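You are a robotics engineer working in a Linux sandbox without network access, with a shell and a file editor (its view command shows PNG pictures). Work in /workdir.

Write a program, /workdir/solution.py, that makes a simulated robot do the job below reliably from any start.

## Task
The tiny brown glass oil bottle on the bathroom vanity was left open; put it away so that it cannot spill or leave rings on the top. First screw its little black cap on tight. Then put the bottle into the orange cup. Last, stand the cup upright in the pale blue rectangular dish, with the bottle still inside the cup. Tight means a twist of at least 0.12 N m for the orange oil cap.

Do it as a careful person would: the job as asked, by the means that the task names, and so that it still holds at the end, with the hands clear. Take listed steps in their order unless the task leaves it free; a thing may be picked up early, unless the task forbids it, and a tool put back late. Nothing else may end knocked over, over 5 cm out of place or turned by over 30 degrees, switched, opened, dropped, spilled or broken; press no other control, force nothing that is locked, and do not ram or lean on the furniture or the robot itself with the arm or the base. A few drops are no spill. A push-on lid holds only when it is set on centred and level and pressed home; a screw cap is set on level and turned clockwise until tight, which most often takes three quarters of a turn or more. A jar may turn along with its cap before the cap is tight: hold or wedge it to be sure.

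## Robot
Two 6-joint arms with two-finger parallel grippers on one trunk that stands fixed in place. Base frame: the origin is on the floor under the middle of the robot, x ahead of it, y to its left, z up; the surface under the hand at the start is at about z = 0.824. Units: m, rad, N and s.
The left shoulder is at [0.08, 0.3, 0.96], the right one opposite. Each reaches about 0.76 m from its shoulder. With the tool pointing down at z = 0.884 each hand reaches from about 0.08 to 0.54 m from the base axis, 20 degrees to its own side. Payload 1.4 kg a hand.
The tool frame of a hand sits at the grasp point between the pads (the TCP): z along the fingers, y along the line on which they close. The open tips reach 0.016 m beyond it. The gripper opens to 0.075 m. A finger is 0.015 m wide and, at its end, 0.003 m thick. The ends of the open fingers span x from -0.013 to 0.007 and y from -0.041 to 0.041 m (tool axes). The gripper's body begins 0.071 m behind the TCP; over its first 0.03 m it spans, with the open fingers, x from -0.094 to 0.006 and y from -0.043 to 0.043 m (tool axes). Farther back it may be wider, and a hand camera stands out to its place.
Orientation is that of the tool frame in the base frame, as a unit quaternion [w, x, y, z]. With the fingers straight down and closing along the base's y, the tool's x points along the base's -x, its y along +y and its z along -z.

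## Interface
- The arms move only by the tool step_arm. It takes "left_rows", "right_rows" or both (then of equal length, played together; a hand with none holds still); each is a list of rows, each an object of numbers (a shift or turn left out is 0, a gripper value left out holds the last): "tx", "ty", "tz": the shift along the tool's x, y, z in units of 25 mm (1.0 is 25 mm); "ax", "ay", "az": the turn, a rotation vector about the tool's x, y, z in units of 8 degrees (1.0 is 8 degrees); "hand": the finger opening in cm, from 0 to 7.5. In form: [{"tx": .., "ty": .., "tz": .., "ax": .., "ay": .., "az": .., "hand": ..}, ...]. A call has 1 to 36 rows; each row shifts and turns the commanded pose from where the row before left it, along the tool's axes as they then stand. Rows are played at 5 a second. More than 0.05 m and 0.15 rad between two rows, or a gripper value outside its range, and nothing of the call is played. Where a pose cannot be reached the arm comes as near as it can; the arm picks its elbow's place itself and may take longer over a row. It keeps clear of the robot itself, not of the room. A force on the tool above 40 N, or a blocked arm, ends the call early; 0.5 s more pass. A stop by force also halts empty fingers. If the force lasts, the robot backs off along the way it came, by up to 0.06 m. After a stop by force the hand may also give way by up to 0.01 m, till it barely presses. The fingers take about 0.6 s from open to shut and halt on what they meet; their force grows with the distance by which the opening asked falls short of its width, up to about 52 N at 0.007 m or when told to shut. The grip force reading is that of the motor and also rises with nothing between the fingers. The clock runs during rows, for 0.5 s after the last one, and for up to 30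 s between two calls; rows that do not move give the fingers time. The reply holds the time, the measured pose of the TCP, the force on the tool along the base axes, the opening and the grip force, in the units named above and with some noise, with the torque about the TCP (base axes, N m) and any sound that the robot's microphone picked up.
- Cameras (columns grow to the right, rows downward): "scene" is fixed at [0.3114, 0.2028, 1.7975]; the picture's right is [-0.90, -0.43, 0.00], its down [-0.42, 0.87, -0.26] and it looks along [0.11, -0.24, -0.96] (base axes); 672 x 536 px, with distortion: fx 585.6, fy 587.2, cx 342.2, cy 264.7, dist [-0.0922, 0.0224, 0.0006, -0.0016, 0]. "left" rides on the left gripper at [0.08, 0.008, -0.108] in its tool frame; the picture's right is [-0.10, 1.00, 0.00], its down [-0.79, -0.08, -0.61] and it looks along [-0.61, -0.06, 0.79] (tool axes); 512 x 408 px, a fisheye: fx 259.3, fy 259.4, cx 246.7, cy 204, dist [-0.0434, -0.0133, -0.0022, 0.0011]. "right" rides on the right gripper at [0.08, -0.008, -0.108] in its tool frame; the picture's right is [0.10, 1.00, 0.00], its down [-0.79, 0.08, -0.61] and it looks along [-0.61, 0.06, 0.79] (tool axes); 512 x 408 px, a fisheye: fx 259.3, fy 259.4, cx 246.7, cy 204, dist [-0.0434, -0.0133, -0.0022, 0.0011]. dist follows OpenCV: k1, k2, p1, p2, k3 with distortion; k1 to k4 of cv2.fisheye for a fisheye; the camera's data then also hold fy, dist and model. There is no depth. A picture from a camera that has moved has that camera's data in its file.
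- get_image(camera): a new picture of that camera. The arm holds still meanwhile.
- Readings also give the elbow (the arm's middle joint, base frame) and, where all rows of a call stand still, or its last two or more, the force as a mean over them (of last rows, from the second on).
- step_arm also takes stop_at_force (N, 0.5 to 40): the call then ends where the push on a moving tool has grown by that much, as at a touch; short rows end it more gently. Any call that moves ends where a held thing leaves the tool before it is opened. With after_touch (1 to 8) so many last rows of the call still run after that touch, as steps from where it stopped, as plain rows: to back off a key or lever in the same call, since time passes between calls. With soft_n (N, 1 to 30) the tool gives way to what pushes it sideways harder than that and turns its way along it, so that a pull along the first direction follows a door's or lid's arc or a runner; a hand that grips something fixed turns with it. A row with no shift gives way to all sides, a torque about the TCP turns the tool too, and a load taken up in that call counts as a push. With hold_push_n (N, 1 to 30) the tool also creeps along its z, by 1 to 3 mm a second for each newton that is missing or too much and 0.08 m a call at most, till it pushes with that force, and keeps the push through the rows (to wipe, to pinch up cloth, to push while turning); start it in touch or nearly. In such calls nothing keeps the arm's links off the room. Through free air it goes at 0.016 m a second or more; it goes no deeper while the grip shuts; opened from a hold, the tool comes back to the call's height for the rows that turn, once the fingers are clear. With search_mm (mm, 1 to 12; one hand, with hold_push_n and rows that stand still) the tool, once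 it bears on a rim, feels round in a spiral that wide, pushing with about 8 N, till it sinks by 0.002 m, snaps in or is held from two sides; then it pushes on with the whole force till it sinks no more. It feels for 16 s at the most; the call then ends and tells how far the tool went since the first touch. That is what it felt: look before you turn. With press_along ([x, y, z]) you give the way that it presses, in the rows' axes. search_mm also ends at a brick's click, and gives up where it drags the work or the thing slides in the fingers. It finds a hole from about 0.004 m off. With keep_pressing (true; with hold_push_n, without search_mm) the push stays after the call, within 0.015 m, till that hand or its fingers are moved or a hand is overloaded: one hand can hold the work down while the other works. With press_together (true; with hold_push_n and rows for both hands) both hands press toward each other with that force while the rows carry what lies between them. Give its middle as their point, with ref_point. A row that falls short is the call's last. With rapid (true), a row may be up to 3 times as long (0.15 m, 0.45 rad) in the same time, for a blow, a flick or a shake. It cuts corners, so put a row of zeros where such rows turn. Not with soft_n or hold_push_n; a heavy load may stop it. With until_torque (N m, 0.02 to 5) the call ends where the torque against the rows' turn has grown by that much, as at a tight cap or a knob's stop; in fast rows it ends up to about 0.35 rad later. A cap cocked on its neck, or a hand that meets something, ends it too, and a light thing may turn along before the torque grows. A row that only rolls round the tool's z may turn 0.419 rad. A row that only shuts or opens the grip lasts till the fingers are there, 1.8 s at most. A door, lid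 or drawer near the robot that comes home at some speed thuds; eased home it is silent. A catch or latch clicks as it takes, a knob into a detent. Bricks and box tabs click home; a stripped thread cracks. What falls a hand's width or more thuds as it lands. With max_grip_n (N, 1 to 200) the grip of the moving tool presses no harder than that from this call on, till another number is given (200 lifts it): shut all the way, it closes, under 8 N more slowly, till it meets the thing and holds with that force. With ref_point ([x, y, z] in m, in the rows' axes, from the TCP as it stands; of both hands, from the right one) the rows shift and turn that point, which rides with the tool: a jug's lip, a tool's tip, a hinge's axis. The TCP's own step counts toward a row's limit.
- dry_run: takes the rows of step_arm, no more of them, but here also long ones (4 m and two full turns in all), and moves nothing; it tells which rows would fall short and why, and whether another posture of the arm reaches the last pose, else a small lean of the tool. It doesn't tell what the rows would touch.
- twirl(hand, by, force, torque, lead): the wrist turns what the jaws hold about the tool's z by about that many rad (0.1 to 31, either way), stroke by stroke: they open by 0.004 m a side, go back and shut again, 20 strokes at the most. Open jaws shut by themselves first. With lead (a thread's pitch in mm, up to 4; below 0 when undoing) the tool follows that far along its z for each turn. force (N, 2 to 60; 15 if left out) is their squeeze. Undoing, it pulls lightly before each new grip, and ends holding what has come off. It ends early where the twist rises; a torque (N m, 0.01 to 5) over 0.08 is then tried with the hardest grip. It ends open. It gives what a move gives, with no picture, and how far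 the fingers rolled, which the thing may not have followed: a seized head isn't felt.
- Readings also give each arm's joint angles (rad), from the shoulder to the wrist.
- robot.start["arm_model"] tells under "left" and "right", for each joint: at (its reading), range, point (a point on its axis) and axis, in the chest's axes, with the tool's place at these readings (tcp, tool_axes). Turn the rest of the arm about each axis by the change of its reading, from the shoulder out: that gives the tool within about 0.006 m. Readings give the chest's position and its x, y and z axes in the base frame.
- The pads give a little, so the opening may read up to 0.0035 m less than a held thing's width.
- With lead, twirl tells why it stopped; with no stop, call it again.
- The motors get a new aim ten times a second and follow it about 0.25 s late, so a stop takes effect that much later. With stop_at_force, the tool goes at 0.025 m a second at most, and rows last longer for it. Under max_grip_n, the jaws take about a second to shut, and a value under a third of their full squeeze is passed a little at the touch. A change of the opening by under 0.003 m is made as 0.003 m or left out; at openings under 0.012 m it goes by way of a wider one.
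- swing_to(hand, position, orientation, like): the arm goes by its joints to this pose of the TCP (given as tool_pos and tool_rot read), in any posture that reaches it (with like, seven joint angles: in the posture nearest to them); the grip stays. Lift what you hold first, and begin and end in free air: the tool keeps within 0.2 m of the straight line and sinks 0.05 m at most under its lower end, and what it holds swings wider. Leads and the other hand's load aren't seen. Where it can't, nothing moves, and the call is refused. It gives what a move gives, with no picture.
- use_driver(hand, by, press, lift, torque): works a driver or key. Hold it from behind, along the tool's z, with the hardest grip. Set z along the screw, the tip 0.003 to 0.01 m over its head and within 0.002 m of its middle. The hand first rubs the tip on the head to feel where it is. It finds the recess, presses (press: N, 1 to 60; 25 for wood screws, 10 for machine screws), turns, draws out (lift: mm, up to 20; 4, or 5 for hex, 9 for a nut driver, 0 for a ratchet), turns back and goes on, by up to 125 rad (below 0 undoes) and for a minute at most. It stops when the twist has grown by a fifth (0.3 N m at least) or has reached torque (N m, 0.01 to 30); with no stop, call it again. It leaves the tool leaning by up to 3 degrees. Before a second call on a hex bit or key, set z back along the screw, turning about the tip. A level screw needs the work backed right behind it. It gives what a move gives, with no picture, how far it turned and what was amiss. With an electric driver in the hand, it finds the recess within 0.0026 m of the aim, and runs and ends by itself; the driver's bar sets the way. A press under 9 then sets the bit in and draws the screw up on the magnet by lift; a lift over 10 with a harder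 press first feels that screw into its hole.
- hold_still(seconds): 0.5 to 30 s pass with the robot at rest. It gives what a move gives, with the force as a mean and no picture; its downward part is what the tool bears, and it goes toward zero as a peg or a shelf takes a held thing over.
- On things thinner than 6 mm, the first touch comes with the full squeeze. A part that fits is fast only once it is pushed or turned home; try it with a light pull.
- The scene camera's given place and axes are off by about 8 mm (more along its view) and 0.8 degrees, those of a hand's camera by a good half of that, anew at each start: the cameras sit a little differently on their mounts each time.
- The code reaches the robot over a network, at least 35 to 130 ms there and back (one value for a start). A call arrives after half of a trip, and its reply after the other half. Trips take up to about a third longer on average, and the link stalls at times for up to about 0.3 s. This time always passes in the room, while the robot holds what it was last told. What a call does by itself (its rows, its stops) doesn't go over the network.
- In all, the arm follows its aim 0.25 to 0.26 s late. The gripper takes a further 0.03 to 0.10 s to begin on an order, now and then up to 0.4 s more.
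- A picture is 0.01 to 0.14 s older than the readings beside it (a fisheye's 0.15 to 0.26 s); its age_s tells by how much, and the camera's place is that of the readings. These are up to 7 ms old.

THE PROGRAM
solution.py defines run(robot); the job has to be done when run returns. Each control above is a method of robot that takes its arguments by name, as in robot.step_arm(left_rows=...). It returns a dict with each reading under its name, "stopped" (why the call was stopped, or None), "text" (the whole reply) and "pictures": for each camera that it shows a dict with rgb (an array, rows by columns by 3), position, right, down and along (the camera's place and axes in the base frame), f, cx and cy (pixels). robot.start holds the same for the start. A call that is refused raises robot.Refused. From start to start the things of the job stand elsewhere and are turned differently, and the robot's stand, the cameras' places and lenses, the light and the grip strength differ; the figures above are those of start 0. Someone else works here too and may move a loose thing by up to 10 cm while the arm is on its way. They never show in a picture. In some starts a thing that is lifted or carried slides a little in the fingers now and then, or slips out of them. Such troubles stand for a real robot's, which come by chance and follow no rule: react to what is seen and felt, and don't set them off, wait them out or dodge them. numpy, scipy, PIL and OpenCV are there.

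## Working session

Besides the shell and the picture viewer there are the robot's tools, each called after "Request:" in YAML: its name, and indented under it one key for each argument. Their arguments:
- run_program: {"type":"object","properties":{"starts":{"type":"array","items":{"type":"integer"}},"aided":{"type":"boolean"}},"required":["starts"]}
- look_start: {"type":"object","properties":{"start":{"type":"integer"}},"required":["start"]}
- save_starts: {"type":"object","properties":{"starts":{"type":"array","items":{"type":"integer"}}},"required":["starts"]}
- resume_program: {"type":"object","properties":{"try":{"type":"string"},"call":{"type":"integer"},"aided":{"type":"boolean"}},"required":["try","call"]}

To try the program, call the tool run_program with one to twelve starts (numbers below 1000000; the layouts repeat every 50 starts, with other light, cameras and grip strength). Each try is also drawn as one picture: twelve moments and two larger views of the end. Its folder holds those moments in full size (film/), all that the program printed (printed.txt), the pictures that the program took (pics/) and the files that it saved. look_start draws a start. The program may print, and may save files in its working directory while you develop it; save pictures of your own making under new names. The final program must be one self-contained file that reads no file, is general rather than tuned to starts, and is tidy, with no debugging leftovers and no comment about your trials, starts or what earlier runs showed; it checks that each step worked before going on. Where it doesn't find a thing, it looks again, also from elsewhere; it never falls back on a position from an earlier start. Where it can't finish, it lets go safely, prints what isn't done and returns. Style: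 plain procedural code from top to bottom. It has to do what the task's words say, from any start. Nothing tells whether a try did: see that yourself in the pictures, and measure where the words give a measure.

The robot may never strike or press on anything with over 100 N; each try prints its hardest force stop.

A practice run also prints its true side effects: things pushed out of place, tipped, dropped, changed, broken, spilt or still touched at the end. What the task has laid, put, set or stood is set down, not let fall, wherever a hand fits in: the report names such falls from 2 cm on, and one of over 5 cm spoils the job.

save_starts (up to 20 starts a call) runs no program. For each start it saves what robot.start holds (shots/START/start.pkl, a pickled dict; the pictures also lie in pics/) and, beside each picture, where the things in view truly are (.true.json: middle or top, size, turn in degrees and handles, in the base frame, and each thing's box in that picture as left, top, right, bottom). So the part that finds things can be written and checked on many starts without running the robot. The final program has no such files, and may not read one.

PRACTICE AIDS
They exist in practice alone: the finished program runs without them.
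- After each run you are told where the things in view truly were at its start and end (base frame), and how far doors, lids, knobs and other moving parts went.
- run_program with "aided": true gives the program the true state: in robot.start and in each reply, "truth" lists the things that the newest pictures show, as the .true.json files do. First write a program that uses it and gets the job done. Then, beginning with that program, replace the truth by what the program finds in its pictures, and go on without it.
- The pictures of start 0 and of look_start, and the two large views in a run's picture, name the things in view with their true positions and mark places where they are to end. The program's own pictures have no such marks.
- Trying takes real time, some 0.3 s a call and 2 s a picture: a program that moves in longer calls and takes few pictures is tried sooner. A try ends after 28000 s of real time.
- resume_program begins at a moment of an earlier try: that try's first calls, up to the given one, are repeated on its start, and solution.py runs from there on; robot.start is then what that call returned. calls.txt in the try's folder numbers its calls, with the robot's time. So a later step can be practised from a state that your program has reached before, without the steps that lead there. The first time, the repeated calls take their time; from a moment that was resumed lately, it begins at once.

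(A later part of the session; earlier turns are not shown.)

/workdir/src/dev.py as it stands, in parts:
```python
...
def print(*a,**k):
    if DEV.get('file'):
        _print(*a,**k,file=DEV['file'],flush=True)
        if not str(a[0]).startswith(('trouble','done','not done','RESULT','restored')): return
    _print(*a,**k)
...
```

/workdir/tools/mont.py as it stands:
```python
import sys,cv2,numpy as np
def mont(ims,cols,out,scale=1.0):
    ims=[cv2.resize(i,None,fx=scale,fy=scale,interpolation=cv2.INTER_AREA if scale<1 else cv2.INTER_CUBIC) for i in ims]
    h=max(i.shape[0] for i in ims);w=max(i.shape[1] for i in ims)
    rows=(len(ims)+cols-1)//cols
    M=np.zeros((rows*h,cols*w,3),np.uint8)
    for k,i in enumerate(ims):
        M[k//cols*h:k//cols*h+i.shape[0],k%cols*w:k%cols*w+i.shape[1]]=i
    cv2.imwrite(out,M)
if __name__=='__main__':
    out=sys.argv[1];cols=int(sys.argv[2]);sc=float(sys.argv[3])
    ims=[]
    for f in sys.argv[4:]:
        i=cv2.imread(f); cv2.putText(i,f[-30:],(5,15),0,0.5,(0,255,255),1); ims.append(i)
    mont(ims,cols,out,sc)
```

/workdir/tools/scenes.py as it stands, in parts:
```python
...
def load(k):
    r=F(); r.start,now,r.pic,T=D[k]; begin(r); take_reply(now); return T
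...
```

```bash
cd /workdir && python3 - <<'E'
import pickle,numpy as np
np.set_printoptions(precision=0,suppress=True)
L=pickle.load(open('runs/035_start42/log.pkl','rb'))
for i in list(range(140,167)):
    n,k,r=L[i]; t=[x for x in r.get('truth',[]) if x['name']=='orange oil bottle']
    if 'right_tool_pos' in r: p=np.array(r['right_tool_pos'])*1e3
    print(i,n,len(k.get('right_rows',[])),p,(np.array(t[0]['centre'])*1e3-p,t[0]['tilt']) if t else '',r.get('right_width'),r.get('right_finger_force'),r.get('right_wrist_force'),r.get('stopped') or '')
E
sed -n 125,215p runs/035_start42/dev.txt | grep -v "^       \[" | cut -c1-150 | grep -v "let_go\|scene cup" | head -70; python3 tools/mont.py m35.png 4 0.45 runs/035_start42/o0{20,21,33,34,39,40,41,46}.jpg
```

```text
140 step_arm 1 [457. -46. 851.] (array([ 1., -6., -9.]), 90) 0.0503 0.0 [0.4, -0.1, 1.5] 
141 get_image 0 [457. -46. 851.] (array([ 1., -6., -9.]), 90) None None None 
142 step_arm 3 [457. -46. 851.] (array([ 1., -6., -9.]), 90) 0.0253 33.6 [-0.8, -0.7, -0.7] 
143 step_arm 36 [455. -24. 883.] (array([ 18.,  -5., -21.]), 3) 0.0251 32.3 [0.9, 1.2, 2.3] 
144 step_arm 1 [455. -24. 883.] (array([ 18.,  -5., -21.]), 3) 0.0251 32.1 [0.4, -0.2, 1.4] 
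145 get_image 0 [455. -24. 883.] (array([ 18.,  -5., -21.]), 3) None None None 
146 step_arm 1 [455. -24. 883.] (array([ 18.,  -5., -21.]), 3) 0.0251 32.3 [0.0, 0.3, 2.2] 
147 get_image 0 [455. -24. 883.] (array([ 18.,  -5., -21.]), 3) None None None 
148 step_arm 3 [456. -24. 880.] (array([ 18.,  -5., -20.]), 2) 0.0251 32.9 [-1.6, -3.3, 4.5] 
149 step_arm 14 [457. -23. 879.] (array([ 18.,  -4., -20.]), 2) 0.0251 32.3 [-0.6, -1.3, 3.6] 
150 step_arm 14 [458. -22. 879.] (array([ 18.,  -5., -20.]), 2) 0.0251 32.1 [-0.3, 0.3, 2.4] 
151 step_arm 1 [458. -22. 879.] (array([ 18.,  -5., -20.]), 2) 0.0251 31.7 [-0.2, 0.6, 3.7] 
152 step_arm 1 [458. -22. 879.] (array([ 18.,  -5., -20.]), 2) 0.0251 31.8 [0.1, 0.3, 2.3] 
153 get_image 0 [458. -22. 879.] (array([ 18.,  -5., -20.]), 2) None None None 
154 step_arm 1 [458. -22. 879.] (array([ 18.,  -5., -20.]), 2) 0.0251 31.8 [0.7, 0.2, 3.6] 
155 get_image 0 [458. -22. 879.] (array([ 18.,  -5., -20.]), 2) None None None 
156 step_arm 1 [457. -22. 880.] (array([ 18.,  -5., -20.]), 2) 0.0251 32.2 [2.4, 2.0, 2.4] 
157 step_arm 1 [457. -22. 880.] (array([ 18.,  -5., -21.]), 2) 0.0251 32.1 [1.3, 1.7, -0.3] 
158 get_image 0 [457. -22. 880.] (array([ 18.,  -5., -21.]), 2) None None None 
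159 step_arm 1 [457. -22. 880.] (array([ 18.,  -5., -21.]), 2) 0.0251 31.7 [1.2, 2.1, -0.1] 
160 get_image 0 [457. -22. 880.] (array([ 18.,  -5., -21.]), 2) None None None 
161 step_arm 2 [457. -22. 878.] (array([ 19.,  -5., -20.]), 2) 0.025 32.2 [-1.7, -3.4, 4.9] 
162 step_arm 14 [458. -22. 879.] (array([ 19.,  -5., -20.]), 2) 0.025 32.0 [0.7, 1.3, 2.1] 
163 step_arm 14 [457. -20. 878.] (array([ 20.,  -6., -19.]), 2) 0.025 32.2 [-0.4, -0.3, 5.0] 
164 step_arm 1 [457. -20. 878.] (array([ 20.,  -6., -19.]), 2) 0.025 32.4 [0.9, -0.5, 5.5] 
165 step_arm 1 [457. -20. 878.] (array([ 20.,  -6., -19.]), 2) 0.025 32.2 [0.6, 0.1, 5.3] 
166 get_image 0 [457. -20. 878.] (array([ 20.,  -6., -19.]), 2) None None None 
> locate ['cup', 'bottle'] call 176 t=769
   search scene bottle 1 (array([467.47, -24.04, 829.  ]), array([0., 0., 1.])) 0.89 0.1s
RESULT 1 from ([0.477, -0.025, 0.858], 0) to ([0.477, -0.025, 0.858], 0) t 769
> grasp ['right', 'lying', -0.099, 1.501] call 177 t=769
 pic51 right fingers:0.88/1.00 cup:0.96/1.00 bottle:0.71/1.00 |  bottle[-9.9  3.1  0.4]t0/0 cup[-10.4   4.7  -0.4]t0/0 0.1s
trouble in setup: the right hand is held up by something
> locate ['cup', 'bottle'] call 188 t=804
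RESULT 2 from ([0.477, -0.025, 0.858], 0) to ([0.477, -0.025, 0.858], 0) t 804
> grasp ['right', 'lying', -0.099, 1.501] call 189 t=804
 pic54 right fingers:0.87/1.00 cup:0.92/1.00 bottle:0.78/1.00 |  bottle[-10.1   3.1   0.4]t0/0 cup[-10.4   4.7  -0.4]t0/0 0.1s
 pic56 right fingers:0.87/0.81 cup:1.00/0.37 bottle:0.52/0.61 |  bottle[-10.1   3.1   0.4]t0/0 cup[-10.4   4.7  -0.4]t0/0 0.3s
 pic57 right fingers:0.18/0.67! |  bottle[-10.1   3.1   0.4]t0/0 cup[-10.4   4.7  -0.4]t0/0 0.1s
    right p [459.53 -21.57 856.04] lag [ 0.27  0.31  0.42  0.2  -0.01  0.1 ] F [-0.4, -0.4, -1.0] T [-0.02, -0.04, 0.02] w 0.0253 34.3
  T  838.9 cap[477, -27, 887]y134t1 bottle[477, -27, 859]y-29t1 cup[539, 43, 872]y129t0
> leave_at ['right', (array([ 0.46, -0.03,  0.85]), array([[-0.17,  0.98, -0.01],
 pic58 right fingers:0.79/0.69 cup:0.66/0.84 bottle:0.83/0.70 |  bottle[-7.8  2.2 -1.6]t90/90 cup[-10.4   4.8  -0.4]t0/0 0.1s
> release ['right'] call 211 t=855
  T  859.2 cap[477, -68, 842]y8t90 bottle[473, -40, 842]y-172t90 cup[539, 43, 872]y129t0
 pic59 right fingers:0.95/1.00 cup:0.63/1.00 bottle:0.60/1.00 |  bottle[-8.3  0.5 -3.3]t93/90 cup[-10.4   4.8  -0.4]t0/0 1.6s
> locate ['cup', 'bottle'] call 215 t=860
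> grasp ['left', 'lying', -1.409, 0.436] call 217 t=865
 pic61 left fingers:0.89/1.00 cup:0.76/0.72 bottle:0.61/1.00 |  bottle[-7.9 -0.3 -2.1]t92/90 cup[-9.5  3.2 -0.4]t0/0 0.1s
 pic62 scene  |  bottle[-7.9 -0.3 -2.1]t92/90 cup[-9.5  3.2 -0.4]t0/0 0.0s
 pic63 left fingers:0.97/1.00 cup:0.81/0.49 bottle:0.54/1.00 |  bottle[-8.3  0.3 -1.7]t92/90 cup[-9.8  3.6 -0.4]t0/0 0.1s
 pic64 left fingers:0.98/0.95 cup:0.83/0.50 bottle:0.67/1.00 |  bottle[-8.9  1.1 -1. ]t91/90 cup[-10.1   3.8  -0.4]t0/0 0.2s
    left p [463.85 -35.21 848.69] lag [-0.09  0.6  -0.38  0.06  0.09  0.05] F [-0.1, -0.2, -0.3] T [0.05, -0.01, 0.0] w 0.0252 38.1
  T  897.5 cap[477, -68, 842]y8t90 bottle[473, -40, 842]y-172t90 cup[539, 43, 872]y129t0
> leave_at ['left', (array([ 0.43, -0.05,  0.85]), array([[-0.85, -0.34,  0.4 ],
 pic65 left fingers:0.84/0.72 cup:1.00/0.32 bottle:0.69/0.73 |  bottle[-10.1   2.8   3.8]t93/89 cup[-10.7   4.6  -0.4]t0/0 0.1s
> release ['left'] call 240 t=913
  T  917.1 cap[469, -43, 842]y109t90 bottle[442, -52, 842]y-71t90 cup[539, 43, 872]y129t0
> locate ['cup', 'bottle'] call 243 t=921
   search scene bottle 1 (array([447.67, -38.18, 829.  ]), array([0., 0., 1.])) 0.64 0.2s
   search scene bottle 24 (array([402.85, -55.85, 842.6 ]), array([0.97, 0.26, 0.  ])) 0.88 5.4s
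> stand_bottle_up [] call 244 t=921
> grasp ['right', 'lying', 0.346, 0.175] call 244 t=921
 pic67 right fingers:0.96/0.80 cup:0.95/0.33 bottle:0.57/1.00 |  bottle[-10.4   0.9   1. ]t88/90 cup[-10.7   4.6  -0.4]t0/0 0.2s
 pic69 right fingers:0.96/0.93 bottle:0.53/1.00 |  bottle[-10.2   0.9   0.6]t88/90 cup[-10.7   4.6  -0.4]t0/0 0.1s
 pic70 right fingers:0.84/0.96 bottle:0.53/0.99 |  bottle[-10.    1.1   0.3]t88/90 cup[-10.7   4.6  -0.4]t0/0 0.1s
    right p [429.69 -52.06 849.96] lag [-0.31 -0.32 -0.18 -0.05 -0.   -0.05] F [2.5, 2.5, 0.8] T [-0.05, 0.06, 0.02] w 0.0252 36.3
  T  951.4 cap[469, -44, 842]y109t90 bottle[442, -53, 842]y-71t90 cup[539, 43, 872]y129t0
> leave_at ['right', (array([ 0.41, -0.07,  0.86]), array([[-0.07,  0.29,  0.96],
 pic71 right fingers:0.70/0.72 cup:0.99/0.63 bottle:0.21/0.58! |  bottle[-8.4  2.7 -0.3]t12/14 cup[-10.7   4.6  -0.4]t0/0 0.4s
 pic72 right fingers:0.70/0.72 cup:0.98/0.62 bottle:0.23/0.60! |  bottle[-8.6  2.6  0.6]t12/14 cup[-10.7   4.6  -0.4]t0/0 0.5s
> release ['right'] call 268 t=972
  T  975.7 cap[417, -66, 887]y123t0 bottle[417, -66, 858]y-40t0 cup[539, 43, 872]y129t0
 pic73 right fingers:0.73/1.00 cup:0.92/1.00 bottle:0.87/0.96 |  bottle[-11.6   3.3   0.5]t0/0 cup[-10.5   4.4  -0.4]t0/0 0.2s
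> locate ['cup', 'bottle'] call 272 t=976
RESULT 3 from ([0.442, -0.052, 0.842], 90) to ([0.417, -0.066, 0.858], 0) t 980
> grasp ['right', 'lying', -0.271, 1.501] call 274 t=980
 pic75 right fingers:0.71/1.00 cup:0.87/1.00 bottle:0.87/0.94 |  bottle[-11.4   3.4   0.5]t0/0 cup[-10.5   4.5  -0.4]t0/0 0.2s
 pic77 right fingers:0.74/1.00 cup:0.92/0.70 bottle:0.90/0.88 |  bottle[-11.    3.2   0.5]t0/0 cup[-10.7   4.4  -0.4]t0/0 0.3s
 pic78 right fingers:0.47/1.00 cup:1.00/0.52 bottle:0.58/0.73 |  bottle[-11.    3.2   0.5]t0/0 cup[-10.7   4.4  -0.3]t0/0 0.3s
    right p [398.66 -60.66 857.66] lag [ 0.31 -0.65 -0.74 -0.21  0.15 -0.09] F [-0.7, -0.4, 1.3] T [0.0, -0.03, -0.01] w 0.0251 37.6
  T  1015.2 cap[417, -66, 887]y124t0 bottle[417, -66, 859]y-40t0 cup[539, 43, 872]y129t0
> leave_at ['right', (array([ 0.42, -0.07,  0.85]), array([[-0.17,  0.98, -0.01],
 pic79 right fingers:0.72/0.71 cup:0.98/0.51 bottle:0.46/0.55 |  bottle[-8.4  5.3 -0.7]t90/90 cup[-10.7   4.5  -0.3]t0/0 0.1s
> release ['right'] call 294 t=1031
  T  1035.5 cap[437, -107, 842]y9t90 bottle[432, -79, 842]y-171t90 cup[539, 43, 872]y129t0
 pic80 right fingers:0.81/1.00 cup:0.92/0.70 bottle:0.66/1.00 |  bottle[-8.1 -0.1 -2. ]t93/90 cup[-10.7   4.4  -0.3]t0/0 1.8s
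> locate ['cup', 'bottle'] call 298 t=1036
> grasp ['right', 'lying', 1.746, 0.436] call 300 t=1042
 pic82 right fingers:0.90/0.95 cup:0.95/0.85 bottle:0.28/0.99! |  bottle[-8.3  0.  -1.9]t93/90 cup[-10.7   4.3  -0.3]t0/0 0.2s
   search right bottle 1 (array([ 335.95, -161.22,  829.  ]), array([0., 0., 1.])) 0.47 0.2s
   search right bottle 24 (array([ 420.8 , -111.46,  842.6 ]), array([0., 1., 0.])) 0.58 4.2s
trouble in setup: the bottle is not where it was
```

View /workdir/m35.png

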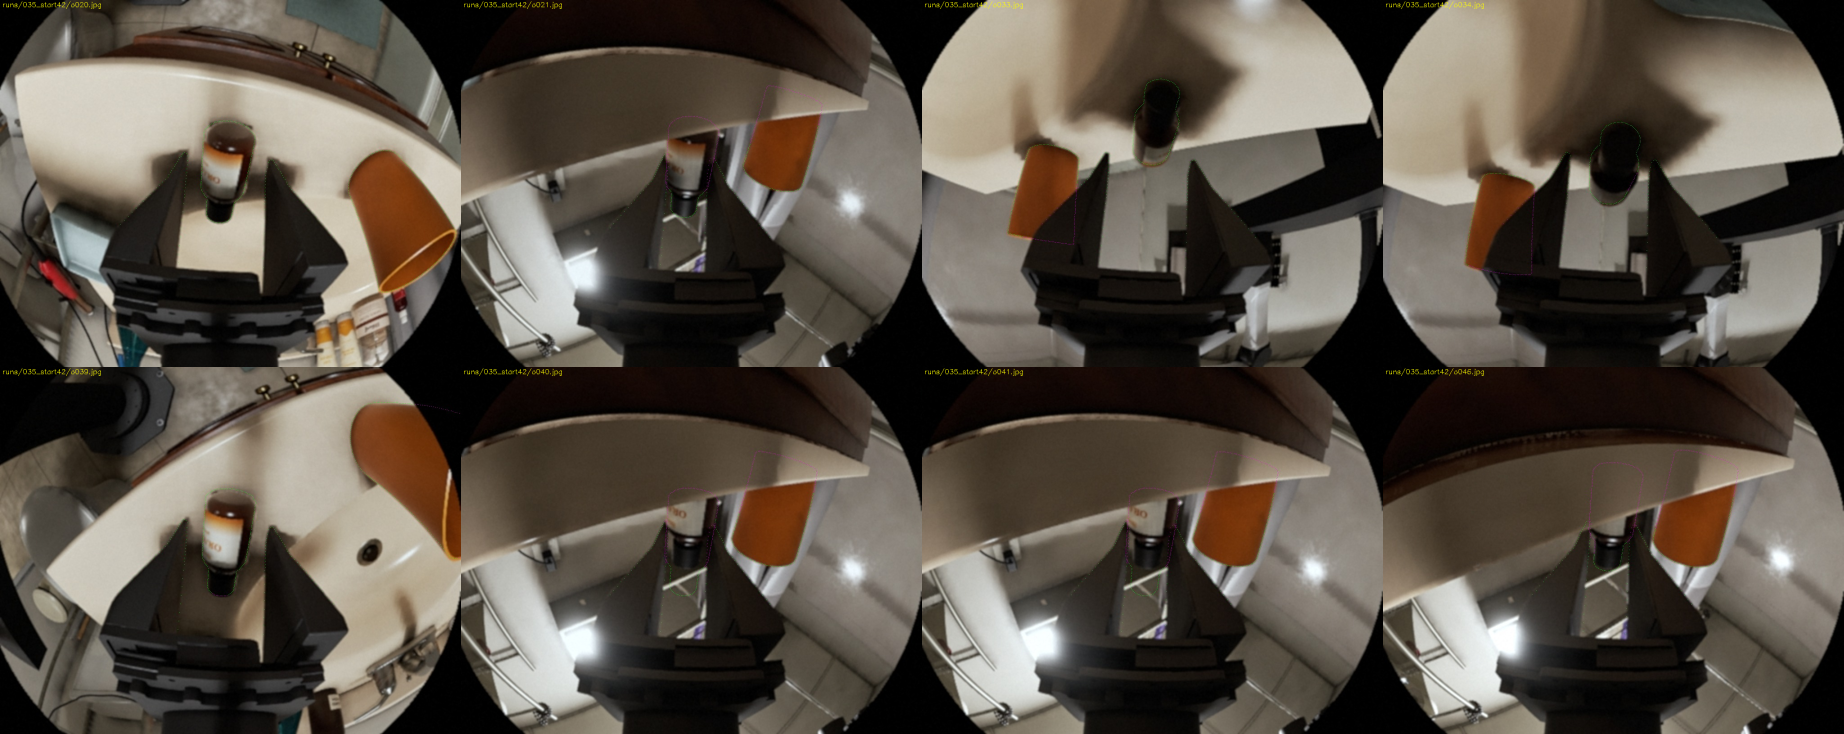

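```bash
cd /workdir && sed -n '/^def likeness/,/^def part_outline/p' src/b_see.py; sed -n '/^def outline_of/,/^def paint/p' src/b_see.py; sed -n '/^def outline_score/,/^def share_in_view/p' src/b_see.py; grep -n "LEAST_FIT =" -A1 src/b_see.py; grep -h "search.* 24 " runs/0*/dev.txt | awk '{print $2, $(NF-1)}' | sort | tr '\n' ';'
```

```text
def likeness(name, colour):
    """How much a colour looks like that of this thing, from 0 to 1."""
    logs = np.log(colour + 10)
    red, yellow, level = logs[..., 0] - logs[..., 1], logs[..., 1] - logs[..., 2], colour.max(-1)
    if name == "cup":
        return ramp(red, 0.15, 0.3) * ramp(yellow, 0.2, 0.4) * ramp(level, 35, 65)
    if name == "bottle":
        return ramp(-level, -150, -110) * ramp(red, -0.1, 0.05)
    return ramp(-level, -180, -140) * ramp(-red, -0.35, -0.15)


def contrast(name, inside, outside):
    """How much these colours on either side of an edge look like the outline of this thing."""
    darker = np.log(outside.max(-1) + 10) - np.log(inside.max(-1) + 10)
    if name == "cup":
        shaded = ramp(np.log((inside[..., 0] + 10) / (inside[..., 1] + 10)), 0.1, 0.25) * ramp(darker, 0.5, 0.9)
        return np.maximum(likeness(name, inside), shaded) * (1 - likeness(name, outside))
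    return likeness(name, inside) * ramp(darker, 0.15, 0.5)


# ---------------------------------------------------------------- outlines

def part_outline(corners, eye, step):
def outline_of(view, name, camera, most=1000):
    """Points on the outline, the way it runs there and how far each can be trusted."""
    if name == "fingers":
        points, ways = finger_outline(view["camera"])
    else:
        points, ways = shape_outline(view, camera, S["shape"][name])
    holder = S["holder"].get(name)
    if holder and name != "cup" and (holder != view["camera"] or S["grip"][holder] is GRIPS["body"]):
        low, high = S["grip"][holder]["bare"]
        bare = (points[:, 2] > low) & (points[:, 2] < high)
        if bare.sum() > 4:
            points, ways = points[bare], ways[bare]
    keep = slice(None, None, max(1, len(points) // most))
    trust = np.where((points[:, 2] < LABEL_TOP) & (name == "bottle"), 0.2, 1.0)
    return points[keep], ways[keep], trust[keep]


def paint(view, camera, parts):
def outline_score(view, name, pixels, normals, trust, clear, least_visible=0.3):
    """The share of the visible outline that the picture bears out."""
    gap = normals * (2.5 if name == "cup" else 1.8)
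    weight = sample(clear, pixels) * trust
    fits = contrast(name, sample(view["colour"], pixels - gap), sample(view["colour"], pixels + gap))
    return (fits * weight).sum(-1) / np.maximum(weight.sum(-1), least_visible * trust.sum())


def find_edges(view, name, pixels, normals, reach):
    """How far along each normal the thing's edge lies, and how sure that is."""
    steps = np.arange(-reach - 2, reach + 2.01, 0.5)
    along = pixels[:, None] + normals[:, None] * steps[:, None]
    raw, colour = sample(view["raw"], along), sample(view["colour"], along)
    slope = np.linalg.norm(raw[:, 2:] - raw[:, :-2], axis=2)
    fits = contrast(name, colour[:, :-8], colour[:, 8:])
    best = np.argmax(slope[:, 3:-3] * fits * np.exp(-0.5 * (steps[4:-4] / reach) ** 2), axis=1)
    rows = np.arange(len(best))
    near = best[:, None] + np.arange(7)
    peak = slope[rows, best + 3]
    weights = np.maximum(slope[rows[:, None], near] - 0.3 * peak[:, None], 0) + 1e-9
    return (weights * steps[near + 1]).sum(1) / weights.sum(1), fits[rows, best] * ramp(peak, 4, 25)


def rough_match(view, name, J, x, P, widest):
    """Slides the outline as far as it is in doubt, by widest pixels at most, and pulls x to the best fit."""
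    camera, clear = seen_from(view, name, x), clear_pixels(view, name, x)
    points, ways, trust = outline_of(view, name, camera, 60)
    pixels, normals = pixels_and_normals(view, camera, points, ways)
    moves = pixel_slopes(view, camera, points) @ J
    middle = pixels - pixels.mean(0)
    H = np.vstack([moves.mean(0), np.einsum("ij,ijk->k", middle, moves) / (middle ** 2).sum()])
    spread = np.sqrt(np.diag(H @ P @ H.T))
    size = np.sqrt((middle ** 2).sum(1).mean())
    spans = np.minimum(3.5 * spread * [1, 1, size] + [3, 3, 0], [widest, widest, 0.25 * size])
    grids = [np.arange(-(span // 1.5), span // 1.5 + 1) * 1.5 for span in spans]
    tries = np.stack(np.meshgrid(*grids), -1).reshape(-1, 3) / [1, 1, size]
    scores = np.concatenate([outline_score(view, name, pixels + part[:, None, :2] + middle * part[:, None, 2:],
                                           normals, trust, clear)
                             for part in np.array_split(tries, len(tries) // 3000 + 1)])
    scores -= 0.006 * ((tries / (spread + [1, 1, 1 / size])) ** 2).sum(1)
    if scores.max() < 0.25:
        return x, P
    gain = P @ H.T @ np.linalg.inv(H @ P @ H.T + np.diag([1.0, 1.0, 2 / size ** 2]))
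    return x + gain @ tries[np.argmax(scores)], P - gain @ H @ P


def fit_outlines(view, names, J, widest=60):
    """The belief that best explains the edges of these things; how well each fits, and how much of it shows."""
    x, P, n = S["x"], S["P"], len(S["x"])
    for name in names:
        x, P = rough_match(view, name, J[name], x, P, widest)
    slack = np.tile([0.25, 0.2, 0.2] if view["camera"] in HANDS else [0.6, 1.0, 1.0], len(names))
    prior = np.diag(np.r_[np.zeros(n), slack ** -2.0])
    prior[:n, :n] = np.linalg.inv(S["P"])
    state, mean = np.r_[x, 0 * slack], np.r_[S["x"], 0 * slack]
    for reach in (4, 3, 2, 2):
        rows, offsets, weights, shares = [], [], [], []
        for i, name in enumerate(names):
            camera = seen_from(view, name, state[:n])
            points, ways, trust = outline_of(view, name, camera)
            pixels, normals = pixels_and_normals(view, camera, points, ways)
            visible = trust * sample(clear_pixels(view, name, state[:n]), pixels)
            offset, sure = find_edges(view, name, pixels, normals, reach)
            A = np.zeros((len(points), len(state)))
            A[:, :n] = np.einsum("ij,ijk->ik", normals, pixel_slopes(view, camera, points)) @ J[name]
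            A[:, n + 3 * i:n + 3 * i + 3] = np.c_[np.ones(len(points)), normals]
            rows.append(A)
            offsets.append(offset - A[:, n:] @ state[n:])
            weights.append(visible * sure ** 2 * min(0.5, 40 / len(points)) / 0.35 ** 2)
            shares.append((visible / trust.sum(), sure))
        A, offset, weight = np.vstack(rows), np.concatenate(offsets), np.concatenate(weights)
        step = np.zeros(len(state))
        for tolerance in (0.6, 0.4, 0.3, 0.3, 0.3):
            w = weight / (1 + ((offset - A @ step) / (tolerance * reach)) ** 2) ** 2
            information = prior + A.T @ (A * w[:, None])
            step = np.linalg.solve(information, A.T @ (w * offset) - prior @ (state - mean))
        state = state + step
    fits = {}
    for name, A, offset, (visible, sure) in zip(names, rows, offsets, shares):
        good = visible * (sure > 0.3) * (np.abs(offset - A @ step) < 1.0)
        fits[name] = good.sum() / (visible.sum() + 1e-9), visible.sum()
    return state[:n], np.linalg.inv(information)[:n, :n], fits


LEAST_FIT = {"fingers": 0.3, "cup": 0.5, "bottle": 0.4, "cap": 0.55}


def share_in_view(view, name):
310:LEAST_FIT = {"fingers": 0.3, "cup": 0.5, "bottle": 0.4, "cap": 0.55}
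311-
right 0.56;right 0.58;right 0.67;scene 0.44;scene 0.53;scene 0.57;scene 0.77;scene 0.86;scene 0.87;scene 0.88;scene 0.91;scene 0.91;
```

```bash
cd /workdir && ls src src_v1 tools exp && wc -l src/*.py && cat mkfinal.sh mk.sh
```

```text
exp:
016_start12.pkl
017_start0.pkl
017_start2.pkl
017_start5.pkl
022_start79.pkl
e1.py
e2.py
lib.py
resume.py
x0.py
x1.py
x10.py
x11.py
x2.py
x3.py
x4.py
x5.py
x6.py
x7.py
x8.py
x9.py

src:
a_base.py
b_see.py
c_move.py
d_look.py
dev.py
e_job.py
f_cap.py
g_run.py

src_v1:
a_base.py
b_see.py
c_move.py
d_look.py
dev.py
e_job.py
f_cap.py
g_run.py

tools:
ba.py
boxpnp.py
cam.py
dishes.py
dishes.sh
ed.py
errmodel.py
fing.py
fric.py
fric2.py
jumps.py
kin.py
layouts.npy
mock.py
mockall.sh
mocklie.py
mockrand.py
mont.py
off.py
plan0.py
pnp.py
replay.py
scenes.py
scenes.sh
sil.py
slides.py
state.py
stiff.py
summ.py
tipping.py
  388 src/a_base.py
  441 src/b_see.py
  230 src/c_move.py
   95 src/d_look.py
   85 src/dev.py
  283 src/e_job.py
  219 src/f_cap.py
  242 src/g_run.py
 1983 total
#!/bin/sh
cd /workdir; cat src/a_base.py src/b_see.py src/c_move.py src/d_look.py src/e_job.py src/f_cap.py src/g_run.py > solution.py
#!/bin/sh
cd /workdir; cat src/a_base.py src/b_see.py src/c_move.py src/d_look.py src/e_job.py src/f_cap.py src/g_run.py "$@" src/dev.py > solution.py
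```

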